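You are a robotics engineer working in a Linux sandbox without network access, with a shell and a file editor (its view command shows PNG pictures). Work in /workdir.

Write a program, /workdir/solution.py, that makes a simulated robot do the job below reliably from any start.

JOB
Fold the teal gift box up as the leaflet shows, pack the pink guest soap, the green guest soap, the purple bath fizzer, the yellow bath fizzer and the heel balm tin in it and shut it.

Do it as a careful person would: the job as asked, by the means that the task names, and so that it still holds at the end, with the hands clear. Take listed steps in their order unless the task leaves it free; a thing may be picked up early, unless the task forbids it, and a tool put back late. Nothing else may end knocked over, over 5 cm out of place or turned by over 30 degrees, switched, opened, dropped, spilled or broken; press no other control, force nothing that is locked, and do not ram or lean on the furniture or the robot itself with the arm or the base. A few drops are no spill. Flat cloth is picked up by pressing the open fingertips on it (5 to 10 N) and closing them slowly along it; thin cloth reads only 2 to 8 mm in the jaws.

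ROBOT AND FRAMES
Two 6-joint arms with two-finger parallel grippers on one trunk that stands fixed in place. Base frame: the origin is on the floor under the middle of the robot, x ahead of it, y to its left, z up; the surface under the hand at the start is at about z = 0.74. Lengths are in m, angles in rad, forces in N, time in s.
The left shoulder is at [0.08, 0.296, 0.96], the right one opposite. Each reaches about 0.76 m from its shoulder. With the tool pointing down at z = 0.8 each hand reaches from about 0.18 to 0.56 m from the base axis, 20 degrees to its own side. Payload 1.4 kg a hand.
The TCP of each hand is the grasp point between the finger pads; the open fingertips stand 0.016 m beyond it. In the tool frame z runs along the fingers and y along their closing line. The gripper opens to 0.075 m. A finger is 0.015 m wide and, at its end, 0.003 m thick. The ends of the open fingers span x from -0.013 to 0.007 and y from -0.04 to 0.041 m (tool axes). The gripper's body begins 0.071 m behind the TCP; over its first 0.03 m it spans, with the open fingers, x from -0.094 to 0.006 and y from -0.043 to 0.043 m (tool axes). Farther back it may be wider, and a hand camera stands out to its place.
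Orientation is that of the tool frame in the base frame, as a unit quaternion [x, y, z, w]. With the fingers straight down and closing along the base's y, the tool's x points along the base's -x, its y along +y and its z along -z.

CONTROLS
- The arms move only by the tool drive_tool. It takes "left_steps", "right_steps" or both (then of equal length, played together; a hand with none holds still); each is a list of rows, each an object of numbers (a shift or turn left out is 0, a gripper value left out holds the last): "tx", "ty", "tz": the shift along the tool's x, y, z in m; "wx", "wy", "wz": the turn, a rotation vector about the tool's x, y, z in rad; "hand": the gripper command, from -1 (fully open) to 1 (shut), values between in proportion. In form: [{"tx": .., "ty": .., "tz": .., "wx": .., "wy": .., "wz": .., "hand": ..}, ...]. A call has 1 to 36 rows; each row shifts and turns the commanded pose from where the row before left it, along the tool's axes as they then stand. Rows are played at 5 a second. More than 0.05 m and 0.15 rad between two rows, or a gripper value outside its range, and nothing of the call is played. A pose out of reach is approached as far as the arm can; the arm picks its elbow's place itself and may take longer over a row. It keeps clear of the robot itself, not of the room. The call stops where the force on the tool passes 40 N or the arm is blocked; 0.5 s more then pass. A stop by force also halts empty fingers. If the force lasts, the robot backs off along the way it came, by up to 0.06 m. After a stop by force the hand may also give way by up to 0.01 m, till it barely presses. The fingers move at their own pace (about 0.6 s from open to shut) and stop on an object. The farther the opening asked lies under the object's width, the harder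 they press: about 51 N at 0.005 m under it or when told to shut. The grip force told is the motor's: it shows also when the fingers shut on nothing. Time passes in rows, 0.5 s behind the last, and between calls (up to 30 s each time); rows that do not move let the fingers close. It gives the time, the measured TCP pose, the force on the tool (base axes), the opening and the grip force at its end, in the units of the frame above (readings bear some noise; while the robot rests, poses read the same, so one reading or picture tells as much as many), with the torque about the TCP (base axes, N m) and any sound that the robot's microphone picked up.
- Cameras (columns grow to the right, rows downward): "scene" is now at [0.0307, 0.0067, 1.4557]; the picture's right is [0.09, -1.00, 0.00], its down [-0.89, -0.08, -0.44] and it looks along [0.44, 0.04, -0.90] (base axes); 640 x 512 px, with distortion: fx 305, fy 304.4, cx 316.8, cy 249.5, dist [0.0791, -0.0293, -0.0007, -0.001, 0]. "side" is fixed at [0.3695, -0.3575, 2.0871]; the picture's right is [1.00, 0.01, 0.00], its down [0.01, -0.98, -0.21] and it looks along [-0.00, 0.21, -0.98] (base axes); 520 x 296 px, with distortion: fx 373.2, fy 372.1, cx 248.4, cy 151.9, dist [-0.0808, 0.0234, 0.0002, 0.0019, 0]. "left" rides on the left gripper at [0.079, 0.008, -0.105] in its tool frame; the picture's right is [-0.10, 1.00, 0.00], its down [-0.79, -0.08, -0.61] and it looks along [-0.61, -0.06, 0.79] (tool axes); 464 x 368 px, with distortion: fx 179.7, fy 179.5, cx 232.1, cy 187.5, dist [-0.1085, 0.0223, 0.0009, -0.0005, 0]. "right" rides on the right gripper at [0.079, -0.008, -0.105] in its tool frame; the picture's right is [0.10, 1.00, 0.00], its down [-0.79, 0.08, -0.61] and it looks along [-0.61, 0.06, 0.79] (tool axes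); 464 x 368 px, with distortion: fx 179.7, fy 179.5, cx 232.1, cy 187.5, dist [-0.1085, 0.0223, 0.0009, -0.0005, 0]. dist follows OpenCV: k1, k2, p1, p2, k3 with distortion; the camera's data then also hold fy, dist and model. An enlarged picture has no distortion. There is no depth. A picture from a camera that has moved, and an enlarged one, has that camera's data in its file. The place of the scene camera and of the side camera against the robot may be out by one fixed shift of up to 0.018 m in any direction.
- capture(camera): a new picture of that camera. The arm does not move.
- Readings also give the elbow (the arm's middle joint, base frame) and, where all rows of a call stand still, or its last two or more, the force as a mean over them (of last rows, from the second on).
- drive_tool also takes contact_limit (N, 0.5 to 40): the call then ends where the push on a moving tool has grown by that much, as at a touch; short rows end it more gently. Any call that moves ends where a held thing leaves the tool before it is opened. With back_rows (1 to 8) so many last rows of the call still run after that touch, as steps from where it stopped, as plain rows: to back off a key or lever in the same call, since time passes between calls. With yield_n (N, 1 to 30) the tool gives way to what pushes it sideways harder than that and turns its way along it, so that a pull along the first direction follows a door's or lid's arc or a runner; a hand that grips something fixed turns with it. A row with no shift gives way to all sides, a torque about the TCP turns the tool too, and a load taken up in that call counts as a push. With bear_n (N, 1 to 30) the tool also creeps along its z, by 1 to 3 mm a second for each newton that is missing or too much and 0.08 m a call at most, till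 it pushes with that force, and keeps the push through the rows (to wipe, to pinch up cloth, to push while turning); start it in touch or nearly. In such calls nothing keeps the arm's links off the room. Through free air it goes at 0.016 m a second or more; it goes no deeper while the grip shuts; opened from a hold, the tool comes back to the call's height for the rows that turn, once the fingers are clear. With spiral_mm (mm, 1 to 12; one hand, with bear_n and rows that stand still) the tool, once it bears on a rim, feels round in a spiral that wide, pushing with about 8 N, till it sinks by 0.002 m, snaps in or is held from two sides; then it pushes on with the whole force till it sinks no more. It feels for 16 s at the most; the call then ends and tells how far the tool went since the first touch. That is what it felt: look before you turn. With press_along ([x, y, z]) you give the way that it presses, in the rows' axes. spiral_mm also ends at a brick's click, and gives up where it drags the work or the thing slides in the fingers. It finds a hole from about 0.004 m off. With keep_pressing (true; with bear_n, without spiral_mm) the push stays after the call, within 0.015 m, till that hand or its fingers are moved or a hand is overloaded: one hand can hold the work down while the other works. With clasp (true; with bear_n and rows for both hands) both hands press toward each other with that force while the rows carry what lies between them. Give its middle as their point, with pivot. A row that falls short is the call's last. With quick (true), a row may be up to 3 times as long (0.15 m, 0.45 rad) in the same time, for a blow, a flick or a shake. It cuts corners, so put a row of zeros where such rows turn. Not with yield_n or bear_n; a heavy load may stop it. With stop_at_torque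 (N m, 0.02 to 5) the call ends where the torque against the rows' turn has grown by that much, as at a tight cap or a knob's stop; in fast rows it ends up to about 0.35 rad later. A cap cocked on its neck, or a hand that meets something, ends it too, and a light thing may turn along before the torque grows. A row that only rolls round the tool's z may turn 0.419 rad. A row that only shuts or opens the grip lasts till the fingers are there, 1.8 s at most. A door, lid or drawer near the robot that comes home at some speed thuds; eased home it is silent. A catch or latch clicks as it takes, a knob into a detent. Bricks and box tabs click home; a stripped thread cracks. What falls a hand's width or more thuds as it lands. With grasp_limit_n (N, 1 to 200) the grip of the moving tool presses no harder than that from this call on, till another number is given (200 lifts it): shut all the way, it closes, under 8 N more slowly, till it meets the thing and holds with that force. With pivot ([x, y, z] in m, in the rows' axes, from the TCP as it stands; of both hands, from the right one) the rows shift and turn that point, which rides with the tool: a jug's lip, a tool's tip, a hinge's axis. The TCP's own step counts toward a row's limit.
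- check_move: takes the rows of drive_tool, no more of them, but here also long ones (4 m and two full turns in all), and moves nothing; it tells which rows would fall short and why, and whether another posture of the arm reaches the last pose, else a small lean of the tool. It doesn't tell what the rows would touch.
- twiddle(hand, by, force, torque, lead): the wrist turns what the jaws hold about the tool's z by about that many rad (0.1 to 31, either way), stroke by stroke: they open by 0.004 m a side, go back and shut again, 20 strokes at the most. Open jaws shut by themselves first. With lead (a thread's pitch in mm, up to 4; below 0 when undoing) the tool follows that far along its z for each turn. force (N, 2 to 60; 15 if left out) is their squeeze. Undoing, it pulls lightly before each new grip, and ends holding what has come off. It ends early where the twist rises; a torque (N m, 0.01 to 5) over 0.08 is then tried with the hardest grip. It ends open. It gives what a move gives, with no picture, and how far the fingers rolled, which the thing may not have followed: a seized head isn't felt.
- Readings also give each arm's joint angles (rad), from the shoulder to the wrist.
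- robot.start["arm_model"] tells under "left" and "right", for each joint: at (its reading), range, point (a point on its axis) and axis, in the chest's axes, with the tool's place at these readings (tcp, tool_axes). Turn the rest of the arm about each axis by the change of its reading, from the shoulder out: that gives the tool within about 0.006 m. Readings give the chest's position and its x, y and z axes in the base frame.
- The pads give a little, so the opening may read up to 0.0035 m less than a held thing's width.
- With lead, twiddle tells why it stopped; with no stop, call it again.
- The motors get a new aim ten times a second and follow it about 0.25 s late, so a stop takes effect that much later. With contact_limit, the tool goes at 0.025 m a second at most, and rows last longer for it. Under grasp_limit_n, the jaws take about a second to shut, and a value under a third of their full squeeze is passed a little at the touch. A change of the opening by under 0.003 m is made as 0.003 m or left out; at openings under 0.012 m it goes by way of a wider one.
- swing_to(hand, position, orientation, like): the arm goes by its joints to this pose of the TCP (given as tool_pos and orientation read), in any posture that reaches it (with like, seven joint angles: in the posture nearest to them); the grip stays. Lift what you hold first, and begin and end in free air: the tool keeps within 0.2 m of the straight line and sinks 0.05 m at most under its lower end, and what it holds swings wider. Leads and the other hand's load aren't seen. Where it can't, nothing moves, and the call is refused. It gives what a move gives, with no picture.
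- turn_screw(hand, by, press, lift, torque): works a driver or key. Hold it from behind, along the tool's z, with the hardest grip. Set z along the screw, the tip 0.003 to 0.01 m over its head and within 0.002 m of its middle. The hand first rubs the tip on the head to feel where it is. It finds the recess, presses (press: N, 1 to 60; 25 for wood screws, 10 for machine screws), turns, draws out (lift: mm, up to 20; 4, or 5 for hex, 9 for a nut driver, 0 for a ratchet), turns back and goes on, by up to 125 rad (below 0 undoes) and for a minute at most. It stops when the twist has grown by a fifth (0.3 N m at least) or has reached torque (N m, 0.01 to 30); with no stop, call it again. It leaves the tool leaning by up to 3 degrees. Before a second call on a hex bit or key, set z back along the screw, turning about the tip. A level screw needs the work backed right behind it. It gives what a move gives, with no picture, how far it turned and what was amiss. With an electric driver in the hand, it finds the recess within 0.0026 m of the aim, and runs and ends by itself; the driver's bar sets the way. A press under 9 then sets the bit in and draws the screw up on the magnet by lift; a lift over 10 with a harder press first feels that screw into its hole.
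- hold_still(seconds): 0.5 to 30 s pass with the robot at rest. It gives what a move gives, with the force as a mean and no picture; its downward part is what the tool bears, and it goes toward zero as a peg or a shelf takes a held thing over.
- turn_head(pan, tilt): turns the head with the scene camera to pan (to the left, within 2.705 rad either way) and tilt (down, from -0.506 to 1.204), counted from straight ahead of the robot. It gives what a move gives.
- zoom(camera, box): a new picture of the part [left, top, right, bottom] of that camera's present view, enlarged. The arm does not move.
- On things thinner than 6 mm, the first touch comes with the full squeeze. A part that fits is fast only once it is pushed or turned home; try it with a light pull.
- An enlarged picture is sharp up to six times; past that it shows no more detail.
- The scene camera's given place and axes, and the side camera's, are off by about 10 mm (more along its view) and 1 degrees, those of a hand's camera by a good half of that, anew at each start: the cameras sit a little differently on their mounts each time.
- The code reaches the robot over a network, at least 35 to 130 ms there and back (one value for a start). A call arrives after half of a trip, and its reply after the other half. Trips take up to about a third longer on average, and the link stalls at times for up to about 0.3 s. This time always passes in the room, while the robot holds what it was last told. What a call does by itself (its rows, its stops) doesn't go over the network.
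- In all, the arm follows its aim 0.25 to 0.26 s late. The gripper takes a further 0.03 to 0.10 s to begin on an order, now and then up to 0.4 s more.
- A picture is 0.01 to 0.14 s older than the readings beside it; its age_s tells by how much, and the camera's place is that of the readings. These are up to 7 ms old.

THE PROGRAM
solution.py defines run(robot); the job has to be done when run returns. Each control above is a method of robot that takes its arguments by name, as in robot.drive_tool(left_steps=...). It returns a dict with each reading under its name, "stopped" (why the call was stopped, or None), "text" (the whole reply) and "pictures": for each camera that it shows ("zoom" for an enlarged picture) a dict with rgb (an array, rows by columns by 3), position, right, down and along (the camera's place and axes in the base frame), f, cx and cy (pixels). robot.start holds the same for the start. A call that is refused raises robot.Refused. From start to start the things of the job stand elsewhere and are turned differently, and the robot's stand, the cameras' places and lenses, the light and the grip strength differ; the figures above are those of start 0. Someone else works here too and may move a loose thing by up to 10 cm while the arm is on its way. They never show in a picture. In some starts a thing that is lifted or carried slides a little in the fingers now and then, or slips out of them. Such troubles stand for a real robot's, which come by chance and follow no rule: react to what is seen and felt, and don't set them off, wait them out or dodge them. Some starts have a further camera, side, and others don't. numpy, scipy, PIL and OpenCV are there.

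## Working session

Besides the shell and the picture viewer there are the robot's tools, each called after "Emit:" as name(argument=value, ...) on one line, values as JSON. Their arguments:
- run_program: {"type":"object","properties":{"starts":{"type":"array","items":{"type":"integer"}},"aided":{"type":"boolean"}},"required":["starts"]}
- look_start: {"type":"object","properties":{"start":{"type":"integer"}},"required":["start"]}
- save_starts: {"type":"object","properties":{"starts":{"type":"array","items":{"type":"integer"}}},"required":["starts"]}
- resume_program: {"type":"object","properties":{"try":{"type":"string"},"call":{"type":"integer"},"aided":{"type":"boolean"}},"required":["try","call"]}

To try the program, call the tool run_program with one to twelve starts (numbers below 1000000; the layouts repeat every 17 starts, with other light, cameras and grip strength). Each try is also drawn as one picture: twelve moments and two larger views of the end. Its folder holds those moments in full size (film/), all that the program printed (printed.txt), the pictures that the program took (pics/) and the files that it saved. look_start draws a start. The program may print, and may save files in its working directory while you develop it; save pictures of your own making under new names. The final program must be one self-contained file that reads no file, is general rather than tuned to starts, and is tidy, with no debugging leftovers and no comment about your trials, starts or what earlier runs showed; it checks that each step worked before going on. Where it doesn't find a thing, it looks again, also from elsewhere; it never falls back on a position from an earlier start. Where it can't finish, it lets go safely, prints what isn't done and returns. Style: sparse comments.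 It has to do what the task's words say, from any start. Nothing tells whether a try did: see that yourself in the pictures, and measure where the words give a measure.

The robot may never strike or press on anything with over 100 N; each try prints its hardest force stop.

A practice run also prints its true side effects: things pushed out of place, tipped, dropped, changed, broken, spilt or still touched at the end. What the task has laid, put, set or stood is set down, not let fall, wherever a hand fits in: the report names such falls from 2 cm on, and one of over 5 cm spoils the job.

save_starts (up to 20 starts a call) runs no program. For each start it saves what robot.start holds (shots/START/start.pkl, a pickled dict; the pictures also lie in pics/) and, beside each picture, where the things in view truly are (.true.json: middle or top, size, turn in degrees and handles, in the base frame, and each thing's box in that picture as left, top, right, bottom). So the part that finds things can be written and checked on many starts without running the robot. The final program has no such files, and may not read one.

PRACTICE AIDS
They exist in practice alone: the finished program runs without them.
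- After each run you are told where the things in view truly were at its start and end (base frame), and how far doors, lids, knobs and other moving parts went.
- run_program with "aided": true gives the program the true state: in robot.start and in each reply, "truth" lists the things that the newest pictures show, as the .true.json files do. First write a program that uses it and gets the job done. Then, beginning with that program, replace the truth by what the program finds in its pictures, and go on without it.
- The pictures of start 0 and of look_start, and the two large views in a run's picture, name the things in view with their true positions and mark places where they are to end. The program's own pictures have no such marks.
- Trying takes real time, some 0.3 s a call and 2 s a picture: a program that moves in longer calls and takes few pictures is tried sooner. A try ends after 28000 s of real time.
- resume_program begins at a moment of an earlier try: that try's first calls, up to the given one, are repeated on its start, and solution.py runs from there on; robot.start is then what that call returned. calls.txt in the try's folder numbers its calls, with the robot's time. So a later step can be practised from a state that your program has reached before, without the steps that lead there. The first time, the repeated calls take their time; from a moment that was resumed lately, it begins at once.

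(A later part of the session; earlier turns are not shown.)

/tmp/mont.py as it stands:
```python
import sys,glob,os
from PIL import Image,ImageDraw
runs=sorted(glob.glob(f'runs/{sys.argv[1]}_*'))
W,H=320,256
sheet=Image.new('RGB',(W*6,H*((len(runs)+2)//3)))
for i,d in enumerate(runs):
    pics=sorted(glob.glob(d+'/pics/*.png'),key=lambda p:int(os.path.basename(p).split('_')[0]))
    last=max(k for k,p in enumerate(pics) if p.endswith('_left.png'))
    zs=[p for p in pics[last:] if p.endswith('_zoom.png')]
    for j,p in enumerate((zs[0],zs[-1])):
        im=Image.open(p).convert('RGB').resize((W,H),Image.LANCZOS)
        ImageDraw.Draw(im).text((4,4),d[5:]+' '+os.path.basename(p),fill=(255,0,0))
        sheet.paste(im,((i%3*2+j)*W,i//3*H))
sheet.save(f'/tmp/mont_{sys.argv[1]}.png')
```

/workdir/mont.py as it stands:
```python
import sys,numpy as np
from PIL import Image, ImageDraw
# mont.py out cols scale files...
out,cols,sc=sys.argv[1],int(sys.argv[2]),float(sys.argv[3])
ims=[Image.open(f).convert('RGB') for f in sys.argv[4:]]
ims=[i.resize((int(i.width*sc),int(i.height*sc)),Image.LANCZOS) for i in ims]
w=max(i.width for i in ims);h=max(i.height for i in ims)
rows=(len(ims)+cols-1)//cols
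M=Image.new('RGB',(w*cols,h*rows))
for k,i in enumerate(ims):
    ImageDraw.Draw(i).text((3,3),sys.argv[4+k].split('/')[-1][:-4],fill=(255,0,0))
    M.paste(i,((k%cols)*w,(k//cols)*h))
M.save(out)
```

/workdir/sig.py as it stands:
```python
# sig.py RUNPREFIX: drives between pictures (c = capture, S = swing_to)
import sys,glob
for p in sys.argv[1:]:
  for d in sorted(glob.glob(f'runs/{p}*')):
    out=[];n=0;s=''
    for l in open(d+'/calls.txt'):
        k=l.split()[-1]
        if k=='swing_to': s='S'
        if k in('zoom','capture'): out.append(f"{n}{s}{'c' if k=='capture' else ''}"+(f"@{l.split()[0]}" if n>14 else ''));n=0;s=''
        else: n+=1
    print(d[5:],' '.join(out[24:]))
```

View /tmp/mont_134.png

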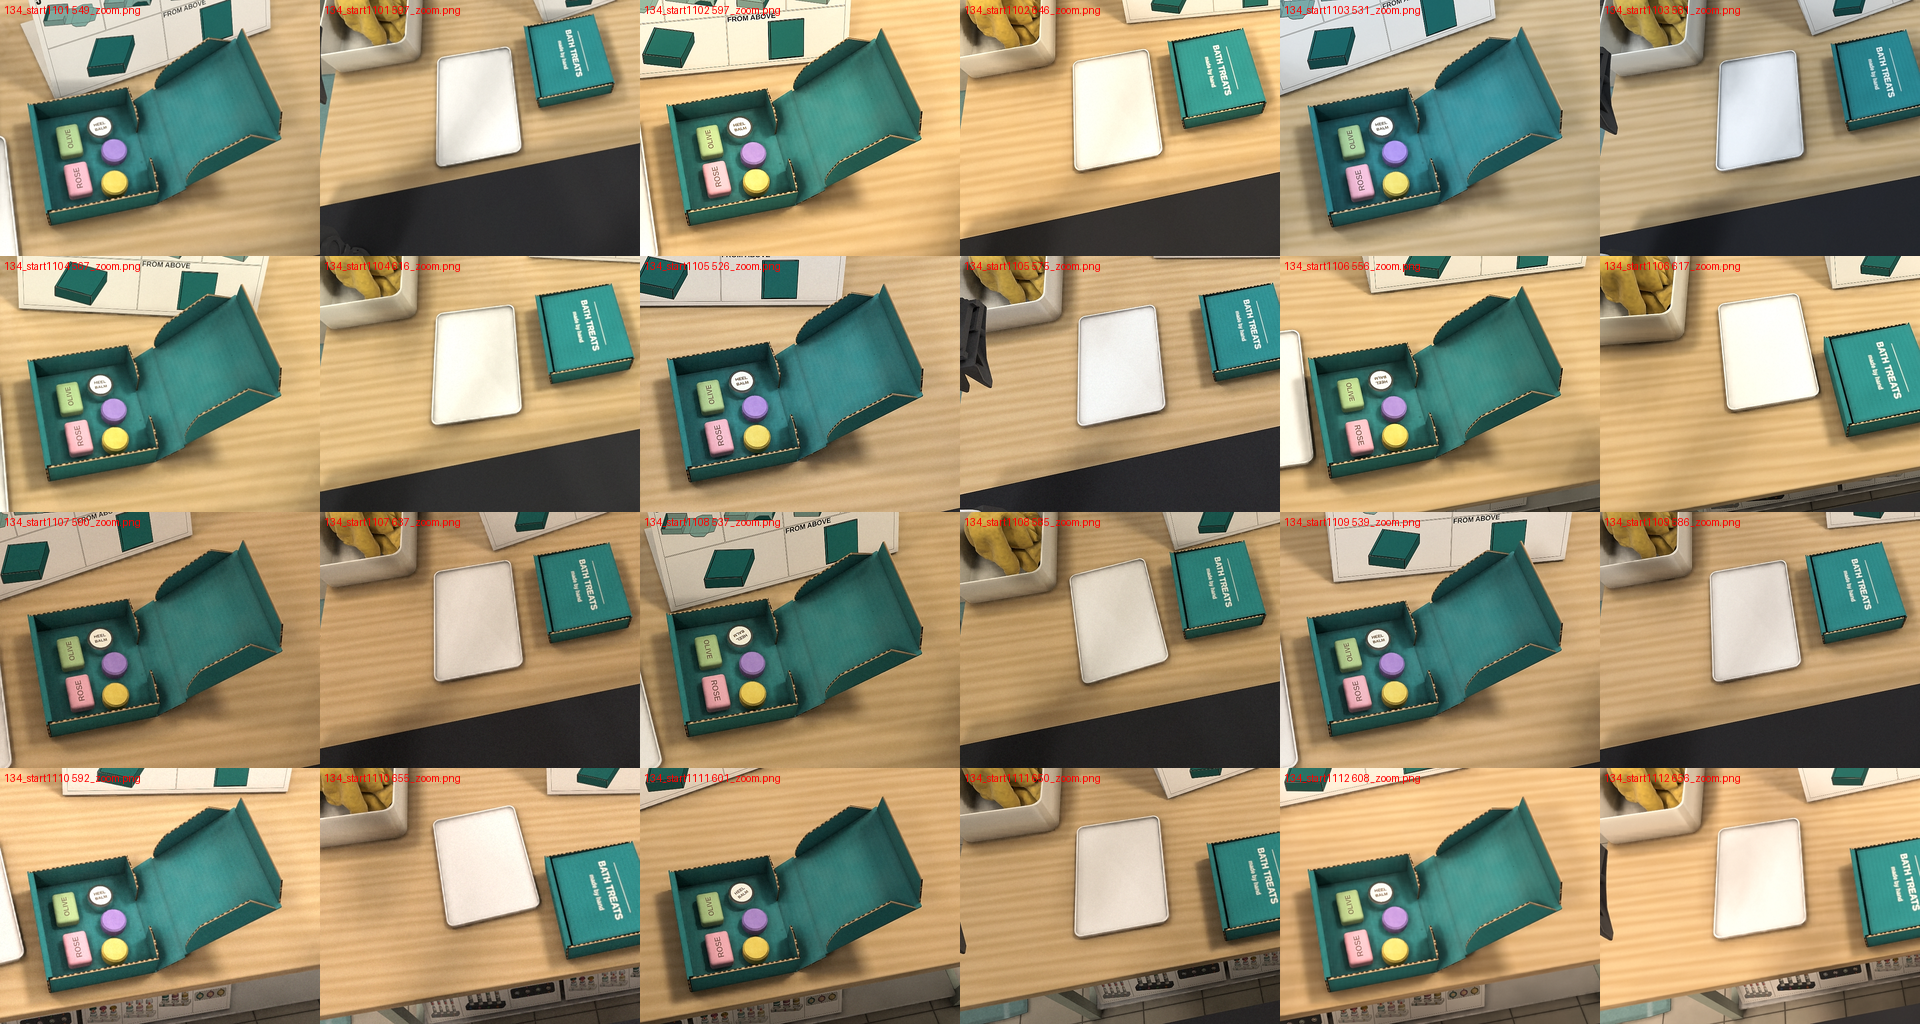

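Emit:
run_program(starts=[1113,1114,1115,1116,1117])

```text
start 1113: the program ran to its end; ended at 1127 s after 568 calls; force stops 0; side effects: none; picture: runs/135_start1113/film.png
truly, at the start (base frame, m): teal gift box middle [0.42, -0.257, 0.741], turned 175.0 degrees; pink guest soap middle [0.36, 0.07, 0.753], turned -87.0 degrees; teal gift box inside top [0.42, -0.259, 0.743], turned 175.0 degrees; green guest soap middle [0.442, -0.012, 0.753], turned -87.0 degrees; purple bath fizzer middle [0.36, -0.012, 0.753], turned -90.0 degrees; yellow bath fizzer middle [0.442, 0.07, 0.753], turned -90.0 degrees; heel balm tin middle [0.522, 0.03, 0.753], turned -90.0 degrees; soap tray middle [0.44, 0.03, 0.745], turned -90.0 degrees; teal gift box right side middle [0.304, -0.246, 0.741], turned to 0.0 degrees (shut 90.0, open 0.0); teal gift box right front ear middle [0.314, -0.139, 0.741], turned to -0.0 degrees (shut 90.0, open 0.0); teal gift box front wall middle [0.43, -0.15, 0.741], turned to -0.0 degrees (shut 90.0, open 0.0); teal gift box wall top middle [0.433, -0.121, 0.741], turned to -0.0 degrees (shut 90.0, open 0.0); teal gift box right back ear middle [0.294, -0.353, 0.741], turned to 0.0 degrees (shut 90.0, open 0.0); teal gift box inner wall middle [0.435, -0.093, 0.741], turned to -0.0 degrees (shut 90.0, open 0.0); teal gift box back wall middle [0.411, -0.364, 0.741], turned to -0.0 degrees (shut 90.0, open 0.0); teal gift box left side middle [0.537, -0.268, 0.741], turned to 0.0 degrees (shut 90.0, open 0.0)
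truly, at the end (base frame, m): teal gift box middle [0.398, -0.155, 0.741], turned 179.0 degrees; pink guest soap middle [0.362, -0.121, 0.752], turned -91.0 degrees; teal gift box inside top [0.398, -0.157, 0.743], turned 179.0 degrees; green guest soap middle [0.431, -0.122, 0.752], turned -90.0 degrees; purple bath fizzer middle [0.395, -0.194, 0.752], turned -89.0 degrees; yellow bath fizzer middle [0.346, -0.183, 0.752], turned -75.0 degrees; heel balm tin middle [0.448, -0.183, 0.752], turned -86.0 degrees; teal gift box right back ear middle [0.333, -0.232, 0.767], turned to 89.5 degrees (shut 90.0, open 0.0); teal gift box back wall middle [0.396, -0.237, 0.767], turned to 87.9 degrees (shut 90.0, open 0.0); soap tray middle [0.438, 0.035, 0.745], turned -90.0 degrees; teal gift box left back ear middle [0.459, -0.235, 0.767], turned to 89.5 degrees (shut 90.0, open 0.0); yellow t-shirt middle [0.71, 0.249, 0.782], its own corners (two of the hem, then the upper outer ends) [[0.709, 0.323, 0.745], [0.724, 0.25, 0.745], [0.616, 0.196, 0.745], [0.794, 0.299, 0.745]], the middle of its top edge [0.701, 0.17, 0.751], 19% lying open; small washing basket middle [0.711, 0.25, 0.782], turned -180.0 degrees; teal gift box right lid wing middle [0.313, -0.158, 0.77], turned to 96.0 degrees (shut 90.0, open 0.0); teal gift box lid middle [0.397, -0.162, 0.789], turned to 94.5 degrees (shut 90.0, open 0.0); teal gift box right side middle [0.306, -0.153, 0.767], turned to 89.6 degrees (shut 90.0, open 0.0)
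truly, parts that move: teal gift box right side turns from 90 (shut) to 0 (open) degrees: 0 at the start, 0 to 139.8 on the way, 89.6 at the end; teal gift box right front ear turns from 90 (shut) to 0 (open) degrees: -0 at the start, -7.5 to 150 on the way, 89.6 at the end; teal gift box front wall turns from 90 (shut) to 0 (open) degrees: -0 at the start, -0.1 to 90.9 on the way, 89.5 at the end; teal gift box wall top turns from 90 (shut) to 0 (open) degrees: -0 at the start, -0.3 to 100.6 on the way, 91.8 at the end; teal gift box right back ear turns from 90 (shut) to 0 (open) degrees: 0 at the start, -7.7 to 149.9 on the way, 89.5 at the end; teal gift box inner wall turns from 90 (shut) to 0 (open) degrees: -0 at the start, -0 to 110.3 on the way, 87.4 at the end; teal gift box back wall turns from 90 (shut) to 0 (open) degrees: -0 at the start, -0.4 to 90.5 on the way, 87.9 at the end; teal gift box left side turns from 90 (shut) to 0 (open) degrees: 0 at the start, 0 to 144.9 on the way, 90.5 at the end
The box is folded, packed and shut.

start 1114: the program ran to its end; ended at 1125 s after 571 calls; force stops 0; side effects: none; picture: runs/135_start1114/film.png
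truly, at the start (base frame, m): teal gift box middle [0.463, -0.099, 0.741], turned -150.0 degrees; pink guest soap middle [0.41, 0.27, 0.753], turned -87.0 degrees; teal gift box inside top [0.464, -0.1, 0.743], turned -150.0 degrees; green guest soap middle [0.492, 0.188, 0.753], turned -87.0 degrees; purple bath fizzer middle [0.41, 0.188, 0.753], turned -90.0 degrees; yellow bath fizzer middle [0.492, 0.27, 0.753], turned -90.0 degrees; heel balm tin middle [0.572, 0.23, 0.753], turned -90.0 degrees; teal gift box right front ear middle [0.308, -0.064, 0.741], turned to -0.0 degrees (shut 90.0, open 0.0); teal gift box right side middle [0.361, -0.157, 0.741], turned to 0.0 degrees (shut 90.0, open 0.0); teal gift box front wall middle [0.409, -0.006, 0.741], turned to -0.0 degrees (shut 90.0, open 0.0); teal gift box wall top middle [0.395, 0.019, 0.741], turned to -0.0 degrees (shut 90.0, open 0.0); teal gift box inner wall middle [0.381, 0.044, 0.741], turned to -0.0 degrees (shut 90.0, open 0.0); teal gift box right back ear middle [0.415, -0.25, 0.741], turned to 0.0 degrees (shut 90.0, open 0.0); teal gift box left front ear middle [0.511, 0.053, 0.741], turned to -0.0 degrees (shut 90.0, open 0.0); teal gift box back wall middle [0.516, -0.192, 0.741], turned to -0.0 degrees (shut 90.0, open 0.0); teal gift box left side middle [0.564, -0.04, 0.741], turned to 0.0 degrees (shut 90.0, open 0.0)
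truly, at the end (base frame, m): teal gift box middle [0.404, -0.076, 0.741], turned 180.0 degrees; pink guest soap middle [0.366, -0.047, 0.752], turned -90.0 degrees; green guest soap middle [0.437, -0.048, 0.752], turned -90.0 degrees; purple bath fizzer middle [0.403, -0.11, 0.752], turned -89.0 degrees; yellow bath fizzer middle [0.352, -0.1, 0.752], turned -89.0 degrees; heel balm tin middle [0.451, -0.099, 0.752], turned -89.0 degrees; soap tray middle [0.49, 0.23, 0.745], turned -90.0 degrees; teal gift box right front ear middle [0.342, 0.003, 0.767], turned to 89.6 degrees (shut 90.0, open 0.0); teal gift box wall top middle [0.404, 0.003, 0.792], turned to 91.7 degrees (shut 90.0, open 0.0); teal gift box front wall middle [0.404, 0.006, 0.767], turned to 89.4 degrees (shut 90.0, open 0.0); teal gift box inner wall middle [0.404, -0.001, 0.767], turned to 87.5 degrees (shut 90.0, open 0.0); teal gift box lid flap middle [0.404, -0.006, 0.765], turned to 85.1 degrees (shut 90.0, open 0.0); teal gift box left front ear middle [0.466, 0.002, 0.767], turned to 89.6 degrees (shut 90.0, open 0.0); teal gift box right back ear middle [0.341, -0.154, 0.767], turned to 89.5 degrees (shut 90.0, open 0.0)
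truly, parts that move: teal gift box right front ear turns from 90 (shut) to 0 (open) degrees: -0 at the start, -4.2 to 150.1 on the way, 89.6 at the end; teal gift box right side turns from 90 (shut) to 0 (open) degrees: 0 at the start, 0 to 137.6 on the way, 89.7 at the end; teal gift box front wall turns from 90 (shut) to 0 (open) degrees: -0 at the start, -0.4 to 91.4 on the way, 89.4 at the end; teal gift box wall top turns from 90 (shut) to 0 (open) degrees: -0 at the start, -0.5 to 95.7 on the way, 91.7 at the end; teal gift box inner wall turns from 90 (shut) to 0 (open) degrees: -0 at the start, -0 to 107.7 on the way, 87.5 at the end; teal gift box right back ear turns from 90 (shut) to 0 (open) degrees: 0 at the start, -4.3 to 148.1 on the way, 89.5 at the end; teal gift box left front ear turns from 90 (shut) to 0 (open) degrees: -0 at the start, -19.4 to 150.2 on the way, 89.6 at the end; teal gift box back wall turns from 90 (shut) to 0 (open) degrees: -0 at the start, -0.2 to 90.5 on the way, 87.7 at the end
The box is folded, packed and shut.

start 1115: the program ran to its end; ended at 1282 s after 655 calls; force stops 2, the hardest at 40 N; side effects: none; picture: runs/135_start1115/film.png
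truly, at the start (base frame, m): teal gift box middle [0.466, -0.238, 0.741], turned -172.0 degrees; pink guest soap middle [0.394, 0.106, 0.753], turned -85.0 degrees; teal gift box inside top [0.466, -0.24, 0.743], turned -172.0 degrees; green guest soap middle [0.479, 0.027, 0.753], turned -85.0 degrees; purple bath fizzer middle [0.397, 0.024, 0.753], turned -88.0 degrees; yellow bath fizzer middle [0.475, 0.109, 0.753], turned -88.0 degrees; heel balm tin middle [0.557, 0.072, 0.753], turned -88.0 degrees; teal gift box right front ear middle [0.335, -0.148, 0.741], turned to -0.0 degrees (shut 90.0, open 0.0); teal gift box right side middle [0.35, -0.254, 0.741], turned to 0.0 degrees (shut 90.0, open 0.0); teal gift box front wall middle [0.451, -0.132, 0.741], turned to -0.0 degrees (shut 90.0, open 0.0); teal gift box wall top middle [0.447, -0.103, 0.741], turned to -0.0 degrees (shut 90.0, open 0.0); teal gift box inner wall middle [0.443, -0.075, 0.741], turned to -0.0 degrees (shut 90.0, open 0.0); teal gift box right back ear middle [0.365, -0.36, 0.741], turned to 0.0 degrees (shut 90.0, open 0.0); teal gift box back wall middle [0.481, -0.344, 0.741], turned to -0.0 degrees (shut 90.0, open 0.0); teal gift box left front ear middle [0.567, -0.115, 0.741], turned to -0.0 degrees (shut 90.0, open 0.0); teal gift box left side middle [0.582, -0.221, 0.741], turned to 0.0 degrees (shut 90.0, open 0.0)
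truly, at the end (base frame, m): teal gift box middle [0.392, -0.115, 0.741], turned -178.0 degrees; pink guest soap middle [0.354, -0.085, 0.752], turned -89.0 degrees; teal gift box inside top [0.392, -0.117, 0.743], turned -178.0 degrees; green guest soap middle [0.425, -0.082, 0.752], turned -87.0 degrees; purple bath fizzer middle [0.392, -0.152, 0.752], turned -87.0 degrees; yellow bath fizzer middle [0.342, -0.141, 0.752], turned -89.0 degrees; heel balm tin middle [0.444, -0.139, 0.752], turned -85.0 degrees; soap tray middle [0.471, 0.072, 0.745], turned -89.0 degrees; teal gift box wall top middle [0.39, -0.037, 0.792], turned to 92.1 degrees (shut 90.0, open 0.0); teal gift box right front ear middle [0.328, -0.039, 0.767], turned to 89.6 degrees (shut 90.0, open 0.0); teal gift box front wall middle [0.39, -0.033, 0.767], turned to 89.5 degrees (shut 90.0, open 0.0); teal gift box inner wall middle [0.39, -0.041, 0.767], turned to 87.1 degrees (shut 90.0, open 0.0); teal gift box right back ear middle [0.331, -0.195, 0.767], turned to 89.5 degrees (shut 90.0, open 0.0); teal gift box lid flap middle [0.39, -0.045, 0.765], turned to 85.0 degrees (shut 90.0, open 0.0); yellow t-shirt middle [0.709, 0.299, 0.782], its own corners (two of the hem, then the upper outer ends) [[0.709, 0.373, 0.745], [0.723, 0.3, 0.745], [0.616, 0.246, 0.745], [0.794, 0.349, 0.745]], the middle of its top edge [0.7, 0.22, 0.751], 19% lying open; teal gift box back wall middle [0.395, -0.198, 0.767], turned to 87.7 degrees (shut 90.0, open 0.0)
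truly, parts that move: teal gift box right front ear turns from 90 (shut) to 0 (open) degrees: -0 at the start, -10.1 to 150.3 on the way, 89.6 at the end; teal gift box right side turns from 90 (shut) to 0 (open) degrees: 0 at the start, 0 to 141.1 on the way, 89.7 at the end; teal gift box front wall turns from 90 (shut) to 0 (open) degrees: -0 at the start, -0.1 to 90.7 on the way, 89.5 at the end; teal gift box wall top turns from 90 (shut) to 0 (open) degrees: -0 at the start, -0.7 to 97.2 on the way, 92.1 at the end; teal gift box inner wall turns from 90 (shut) to 0 (open) degrees: -0 at the start, -0 to 110.8 on the way, 87.1 at the end; teal gift box right back ear turns from 90 (shut) to 0 (open) degrees: 0 at the start, -10.4 to 148.9 on the way, 89.5 at the end; teal gift box back wall turns from 90 (shut) to 0 (open) degrees: -0 at the start, -0.5 to 90.5 on the way, 87.7 at the end; teal gift box left front ear turns from 90 (shut) to 0 (open) degrees: -0 at the start, -24.1 to 149.2 on the way, 89.6 at the end
The box is folded, packed and shut.

start 1116: the program ran to its end; ended at 1104 s after 568 calls; force stops 0; side effects: none; picture: runs/135_start1116/film.png
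truly, at the start (base frame, m): teal gift box middle [0.413, -0.122, 0.741], turned 170.0 degrees; pink guest soap middle [0.31, 0.27, 0.753], turned -87.0 degrees; teal gift box inside top [0.412, -0.124, 0.743], turned 170.0 degrees; green guest soap middle [0.392, 0.188, 0.753], turned -87.0 degrees; purple bath fizzer middle [0.31, 0.188, 0.753], turned -90.0 degrees; yellow bath fizzer middle [0.392, 0.27, 0.753], turned -90.0 degrees; heel balm tin middle [0.472, 0.23, 0.753], turned -90.0 degrees; teal gift box right front ear middle [0.316, 0.003, 0.741], turned to -0.0 degrees (shut 90.0, open 0.0); teal gift box right side middle [0.297, -0.103, 0.741], turned to 0.0 degrees (shut 90.0, open 0.0); teal gift box front wall middle [0.431, -0.017, 0.741], turned to -0.0 degrees (shut 90.0, open 0.0); teal gift box wall top middle [0.436, 0.012, 0.741], turned to -0.0 degrees (shut 90.0, open 0.0); teal gift box right back ear middle [0.279, -0.208, 0.741], turned to 0.0 degrees (shut 90.0, open 0.0); teal gift box inner wall middle [0.441, 0.04, 0.741], turned to -0.0 degrees (shut 90.0, open 0.0); soap tray middle [0.39, 0.23, 0.745], turned -90.0 degrees; teal gift box back wall middle [0.394, -0.228, 0.741], turned to -0.0 degrees (shut 90.0, open 0.0); teal gift box left front ear middle [0.546, -0.036, 0.741], turned to -0.0 degrees (shut 90.0, open 0.0)
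truly, at the end (base frame, m): teal gift box middle [0.404, -0.08, 0.741], turned -179.0 degrees; pink guest soap middle [0.367, -0.051, 0.752], turned -89.0 degrees; teal gift box inside top [0.404, -0.082, 0.743], turned -179.0 degrees; purple bath fizzer middle [0.403, -0.115, 0.752], turned -89.0 degrees; yellow bath fizzer middle [0.353, -0.106, 0.752], turned -89.0 degrees; heel balm tin middle [0.451, -0.104, 0.752], turned -88.0 degrees; soap tray middle [0.39, 0.23, 0.745], turned -90.0 degrees; yellow t-shirt middle [0.659, 0.45, 0.782], its own corners (two of the hem, then the upper outer ends) [[0.659, 0.523, 0.745], [0.673, 0.45, 0.745], [0.565, 0.396, 0.745], [0.744, 0.499, 0.745]], the middle of its top edge [0.65, 0.37, 0.751], 19% lying open; teal gift box wall top middle [0.403, -0.002, 0.792], turned to 92.3 degrees (shut 90.0, open 0.0); small washing basket middle [0.66, 0.45, 0.782], turned -180.0 degrees; teal gift box front wall middle [0.403, 0.002, 0.767], turned to 89.4 degrees (shut 90.0, open 0.0); teal gift box inner wall middle [0.403, -0.005, 0.767], turned to 86.9 degrees (shut 90.0, open 0.0); teal gift box lid flap middle [0.403, -0.01, 0.765], turned to 85.1 degrees (shut 90.0, open 0.0); teal gift box left front ear middle [0.465, -0.001, 0.767], turned to 89.6 degrees (shut 90.0, open 0.0)
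truly, parts that move: teal gift box right front ear turns from 90 (shut) to 0 (open) degrees: -0 at the start, -12.8 to 149.9 on the way, 89.6 at the end; teal gift box right side turns from 90 (shut) to 0 (open) degrees: 0 at the start, 0 to 142.3 on the way, 89.7 at the end; teal gift box front wall turns from 90 (shut) to 0 (open) degrees: -0 at the start, -0.1 to 90.8 on the way, 89.4 at the end; teal gift box wall top turns from 90 (shut) to 0 (open) degrees: -0 at the start, -0.4 to 98.5 on the way, 92.3 at the end; teal gift box right back ear turns from 90 (shut) to 0 (open) degrees: 0 at the start, -13 to 149.3 on the way, 89.5 at the end; teal gift box inner wall turns from 90 (shut) to 0 (open) degrees: -0 at the start, -0 to 103.4 on the way, 86.9 at the end; teal gift box back wall turns from 90 (shut) to 0 (open) degrees: -0 at the start, -0.3 to 90.5 on the way, 87.7 at the end; teal gift box left front ear turns from 90 (shut) to 0 (open) degrees: -0 at the start, -17.8 to 149.1 on the way, 89.6 at the end
The box is folded, packed and shut.

start 1117: the program ran to its end; ended at 1075 s after 534 calls; force stops 0; side effects: none; picture: runs/135_start1117/film.png
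truly, at the start (base frame, m): teal gift box middle [0.471, -0.276, 0.741], turned 179.0 degrees; pink guest soap middle [0.41, 0.12, 0.753], turned -87.0 degrees; teal gift box inside top [0.471, -0.278, 0.743], turned 179.0 degrees; green guest soap middle [0.492, 0.038, 0.753], turned -87.0 degrees; purple bath fizzer middle [0.41, 0.038, 0.753], turned -90.0 degrees; yellow bath fizzer middle [0.492, 0.12, 0.753], turned -90.0 degrees; heel balm tin middle [0.572, 0.08, 0.753], turned -90.0 degrees; teal gift box right front ear middle [0.356, -0.167, 0.741], turned to -0.0 degrees (shut 90.0, open 0.0); teal gift box right side middle [0.354, -0.275, 0.741], turned to 0.0 degrees (shut 90.0, open 0.0); teal gift box front wall middle [0.473, -0.169, 0.741], turned to -0.0 degrees (shut 90.0, open 0.0); teal gift box wall top middle [0.473, -0.14, 0.741], turned to -0.0 degrees (shut 90.0, open 0.0); teal gift box inner wall middle [0.474, -0.112, 0.741], turned to -0.0 degrees (shut 90.0, open 0.0); teal gift box right back ear middle [0.352, -0.381, 0.741], turned to 0.0 degrees (shut 90.0, open 0.0); teal gift box back wall middle [0.469, -0.384, 0.741], turned to -0.0 degrees (shut 90.0, open 0.0); teal gift box left front ear middle [0.59, -0.171, 0.741], turned to -0.0 degrees (shut 90.0, open 0.0); soap tray middle [0.49, 0.08, 0.745], turned -90.0 degrees
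truly, at the end (base frame, m): teal gift box middle [0.395, -0.085, 0.741], turned -180.0 degrees; pink guest soap middle [0.355, -0.059, 0.752], turned -89.0 degrees; teal gift box inside top [0.395, -0.087, 0.743], turned -180.0 degrees; green guest soap middle [0.428, -0.059, 0.752], turned -90.0 degrees; purple bath fizzer middle [0.393, -0.119, 0.752], turned -89.0 degrees; yellow bath fizzer middle [0.344, -0.112, 0.752], turned -89.0 degrees; heel balm tin middle [0.441, -0.11, 0.752], turned -88.0 degrees; soap tray middle [0.478, 0.091, 0.745], turned -88.0 degrees; teal gift box wall top middle [0.395, -0.007, 0.792], turned to 92.1 degrees (shut 90.0, open 0.0); teal gift box right front ear middle [0.332, -0.007, 0.767], turned to 89.6 degrees (shut 90.0, open 0.0); teal gift box front wall middle [0.395, -0.004, 0.767], turned to 89.4 degrees (shut 90.0, open 0.0); teal gift box inner wall middle [0.395, -0.011, 0.767], turned to 87.1 degrees (shut 90.0, open 0.0); teal gift box lid flap middle [0.395, -0.015, 0.765], turned to 85.0 degrees (shut 90.0, open 0.0); teal gift box left front ear middle [0.456, -0.007, 0.767], turned to 89.6 degrees (shut 90.0, open 0.0); teal gift box right back ear middle [0.332, -0.164, 0.767], turned to 89.5 degrees (shut 90.0, open 0.0); teal gift box back wall middle [0.395, -0.168, 0.767], turned to 87.7 degrees (shut 90.0, open 0.0)
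truly, parts that move: teal gift box right front ear turns from 90 (shut) to 0 (open) degrees: -0 at the start, -9.4 to 150.9 on the way, 89.6 at the end; teal gift box right side turns from 90 (shut) to 0 (open) degrees: 0 at the start, 0 to 140.8 on the way, 89.7 at the end; teal gift box front wall turns from 90 (shut) to 0 (open) degrees: -0 at the start, -0.1 to 91.3 on the way, 89.4 at the end; teal gift box wall top turns from 90 (shut) to 0 (open) degrees: -0 at the start, -0.5 to 94.1 on the way, 92.1 at the end; teal gift box inner wall turns from 90 (shut) to 0 (open) degrees: -0 at the start, -0 to 106.6 on the way, 87.1 at the end; teal gift box right back ear turns from 90 (shut) to 0 (open) degrees: 0 at the start, -9.6 to 149.1 on the way, 89.5 at the end; teal gift box back wall turns from 90 (shut) to 0 (open) degrees: -0 at the start, -0.2 to 90.5 on the way, 87.7 at the end; teal gift box left front ear turns from 90 (shut) to 0 (open) degrees: -0 at the start, -11.4 to 149.1 on the way, 89.6 at the end
The box is folded, packed and shut.
```

```bash
cd /workdir && cat > /tmp/picks.py <<'E'
import sys,glob,os
from PIL import Image,ImageDraw
W,H=240,192
runs=sys.argv[2:]
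sheet=Image.new('RGB',(W*8,H*2*len(runs)))
for i,d in enumerate(runs):
    pics=sorted(glob.glob(f'runs/{d}/pics/*.png'),key=lambda p:int(os.path.basename(p).split('_')[0]))
    ks=[k for k,p in enumerate(pics) if p.endswith('_left.png') and int(os.path.basename(p).split('_')[0])>200]
    for j,k in enumerate(ks[:8]):
        z=[p for p in pics[k:k+3] if p.endswith('_zoom.png')]
        for r,p in enumerate((pics[k],z[-1])):
            im=Image.open(p).convert('RGB').resize((W,H),Image.LANCZOS)
            ImageDraw.Draw(im).text((4,4),d[9:]+' '+os.path.basename(p),fill=(255,0,0))
            sheet.paste(im,(j*W,(2*i+r)*H))
sheet.save(sys.argv[1])
E
python /tmp/picks.py /tmp/picks.png 134_start1102 134_start1110 134_start1111 134_start1112
```

```text
(no output)
```

View /tmp/picks.png

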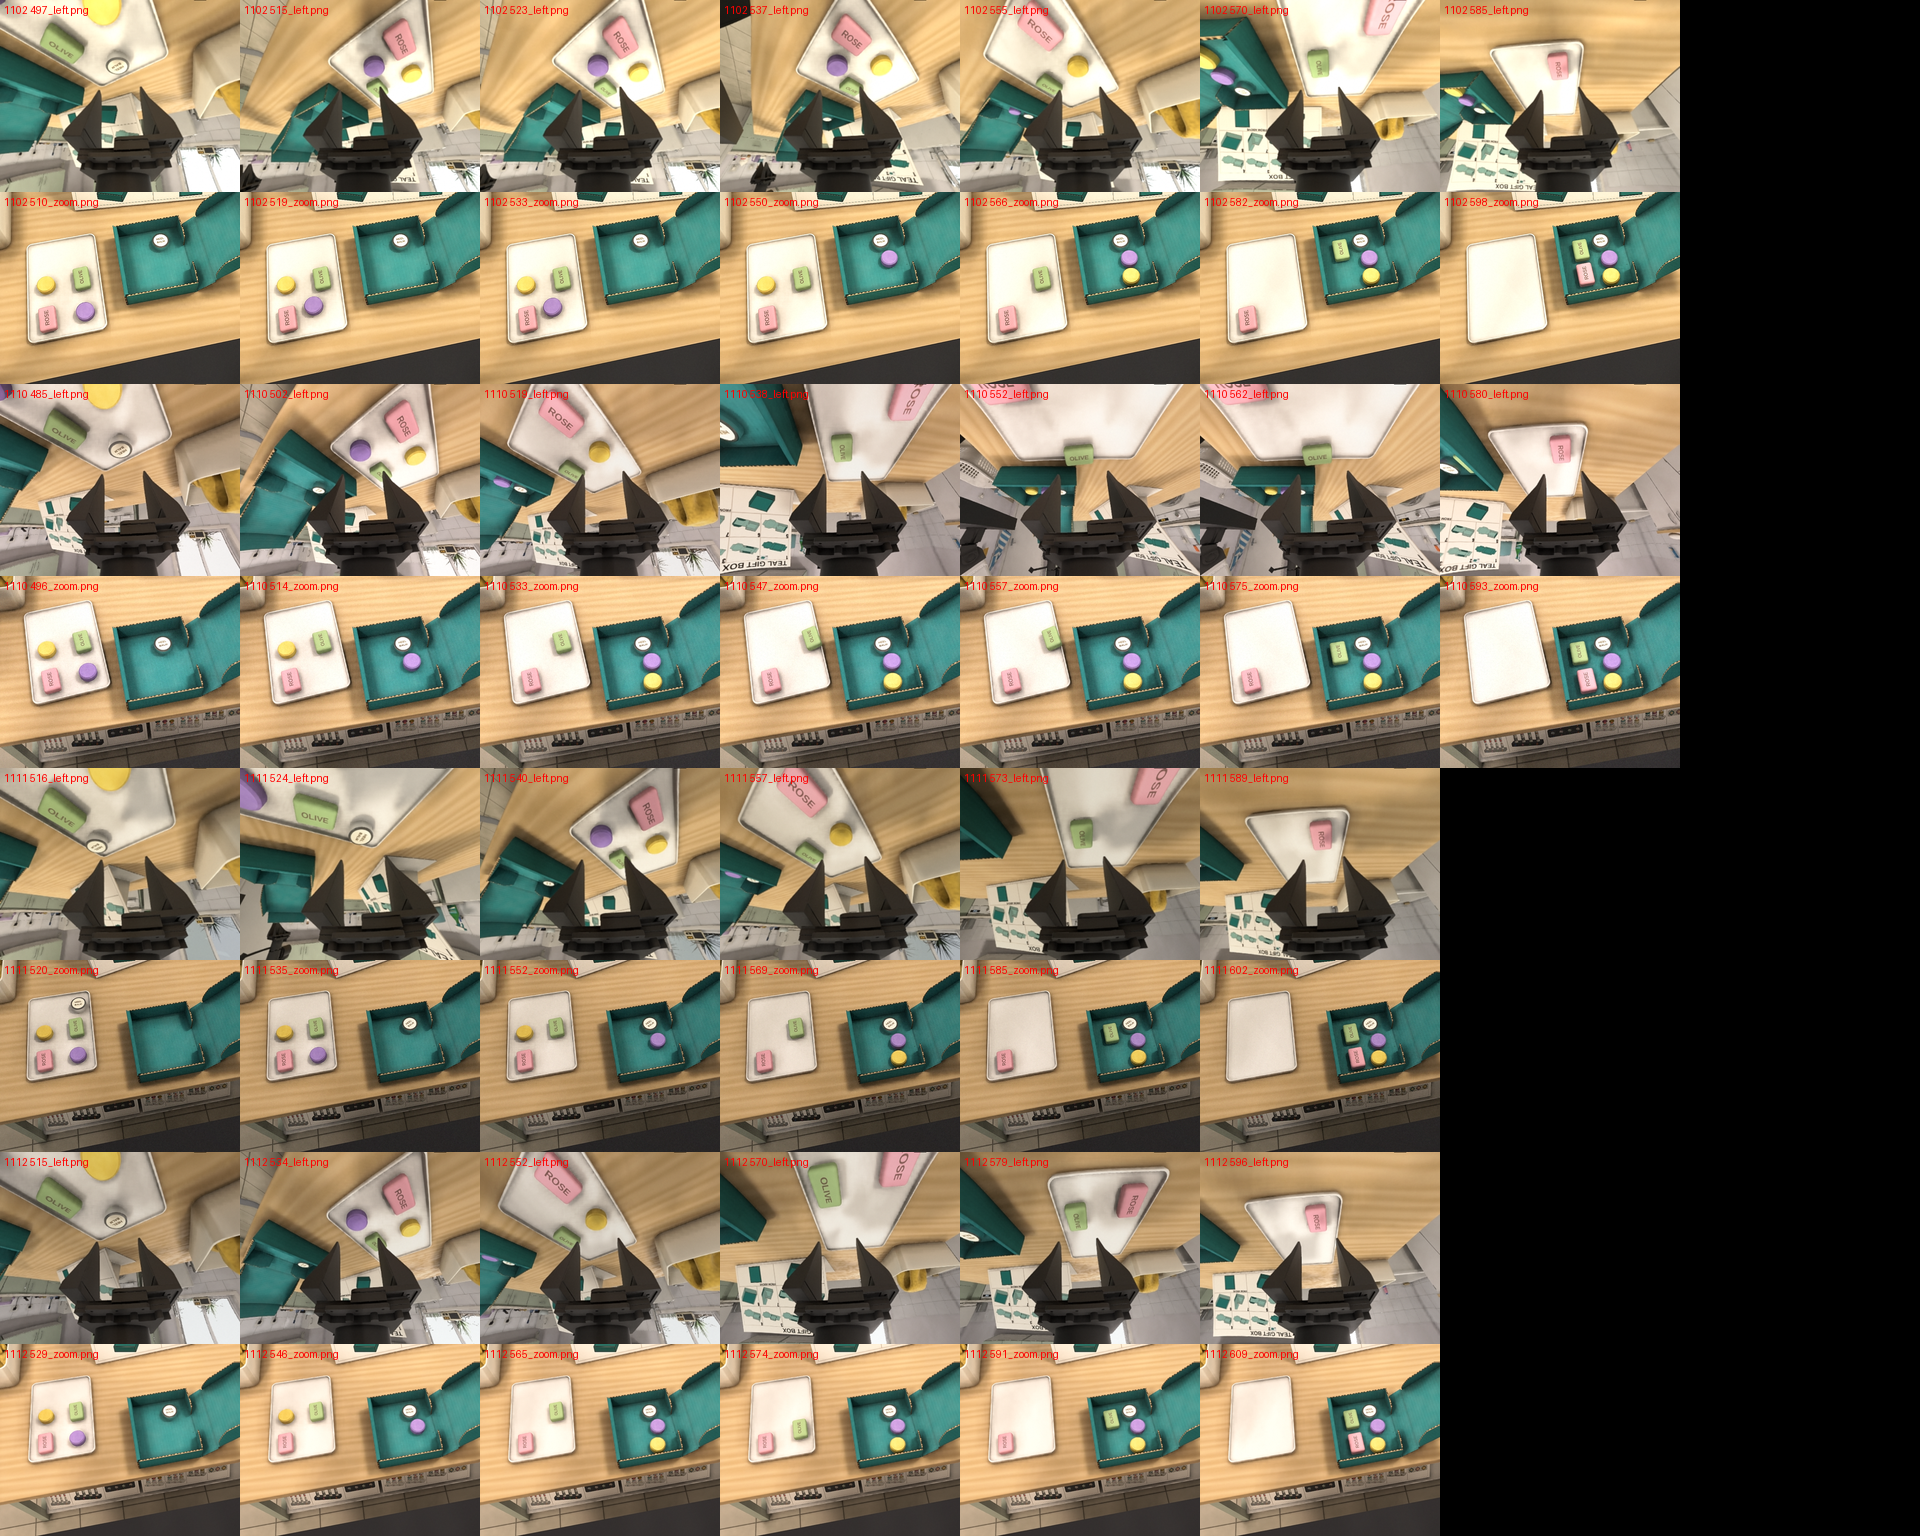

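```bash
cd /workdir && cmp solution.py sol_134.py && cmp solution.py runs/135_start1117/solution.py && echo "solution = tested file"; python /tmp/mont.py 135; python sig.py 135_ | cut -c1-700
```

```text
solution = tested file
135_start1113 0 0 0c 5 1 7 1 7 1 6 1 9 1 4 1 8 1 5 1 7 1 7 1 9 1 7 1 5 1 5 1 5 1 6 1 6 1 5 1 4 9 1 29@274 0 1 7 1 7 1 1 9 1 5 1 7 1 7 1 7 1 8 1 7 1 6 1 1 8 1 5 2 3 7 1 6 3 1 3c 11 0 3c 10 0 3c 9 0 3c 9 0 3c 9 0 1 5 8 16@540 2 10 0 1 4 5
135_start1114 0 0 0c 1 7 1 6 1 6 1 8 1 4 1 8 1 5 1 7 1 6 1 9 1 9 1 6 1 6 1 6 1 4 1 6 1 4 1 5 1 5 9 1 31@278 0 1 7 1 7 1 1 9 1 5 1 7 1 5 1 7 1 9 1 16@380 1 5 1 5 1 5 1 5 2 3 5 1 6 3 1 4c 11 0 3c 10 0 4c 10 0 4c 11 0 4c 11 0 1 4 7 15@558 2 8 0
135_start1115 0 0 0c 5 1 6 1 6 1 8 1 4 1 8 1 4 1 7 1 7 1 1 9 1 9 1 6 1 7 1 5 1 5 1 5 1 4 1 6 1 5 1 5 1 5 10 1 10 1 4S 16S@297 1 5S 29S@335 0 1 6 1 7 1 6 1 9 1 16@395 1 5 1 7 1 7 1 7 1 9 1 7 1 7 1 8 1 5 2 3 7 1 6 3 1 3c 9 0 3c 10 0 4c 11 0 4c 10 0 3c 10 0 1 5 8 14 2 10 0 1 3 5
135_start1116 0 0 0c 1 6 1 7 1 9 1 4 1 9 1 4 1 6 1 6 1 9 1 6 1 5 1 5 1 5 1 4 1 6 1 6 1 5 1 5 10 1 29@264 0 1 7 1 6 1 9 1 5 1 6 1 6 1 7 1 9 1 7 1 7 1 8 1 15@393 1 4 2 3 7 1 6 3 1 3c 11 0 3c 2 0 3c 9 0 4c 9 0 3c 10 0 3c 11 0 1 5 8 16@553 2 10 0
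135_start1117 0 0 0c 6 1 5 1 6 1 8 1 4 1 8 1 3 1 6 1 6 1 8 1 6 1 6 1 5 1 4 1 5 1 4 1 4 1 3 8 1 27@248 0 1 6 1 7 1 1 8 1 4 1 5 1 6 1 5 1 7 1 16@342 1 6 1 7 1 7 1 5 2 3 5 1 4 3 1 3c 9 0 3c 11 0 3c 10 0 3c 10 0 3c 10 0 1 5 8 16@519 2 10 0
```

View /tmp/mont_135.png

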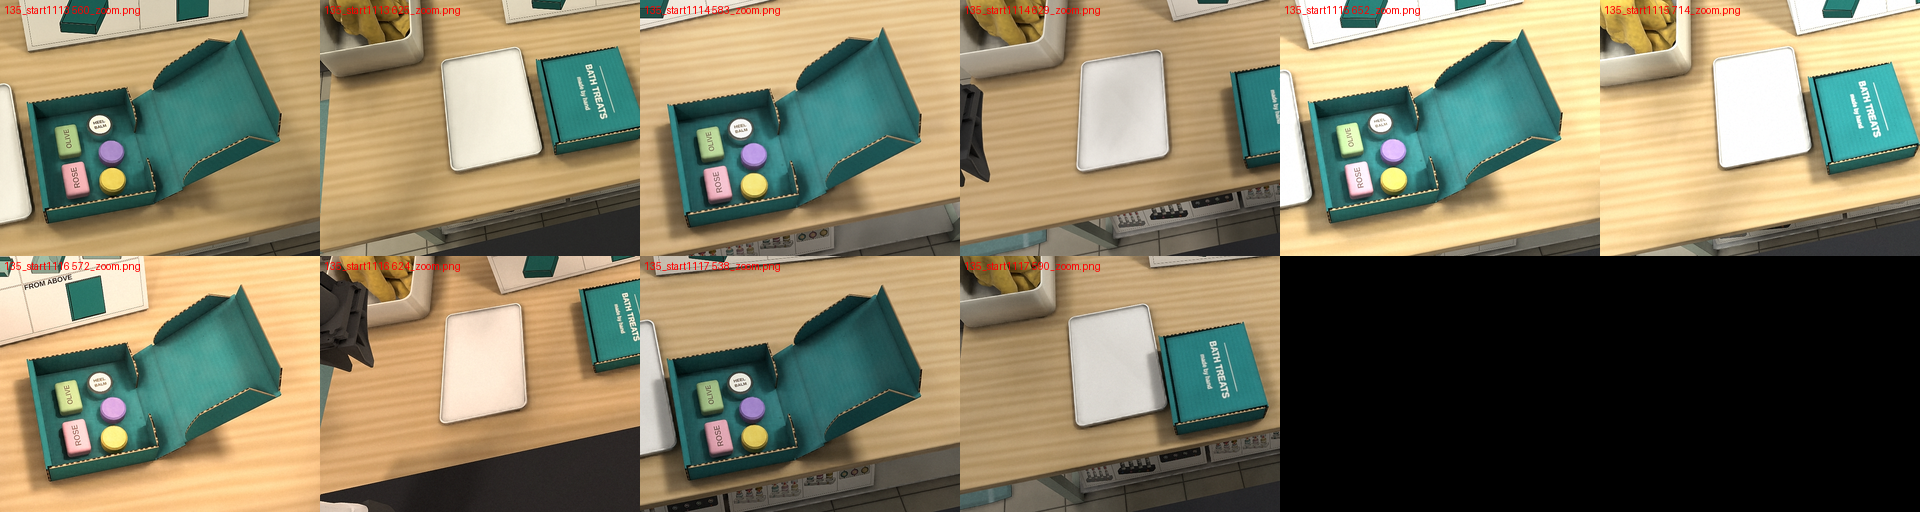

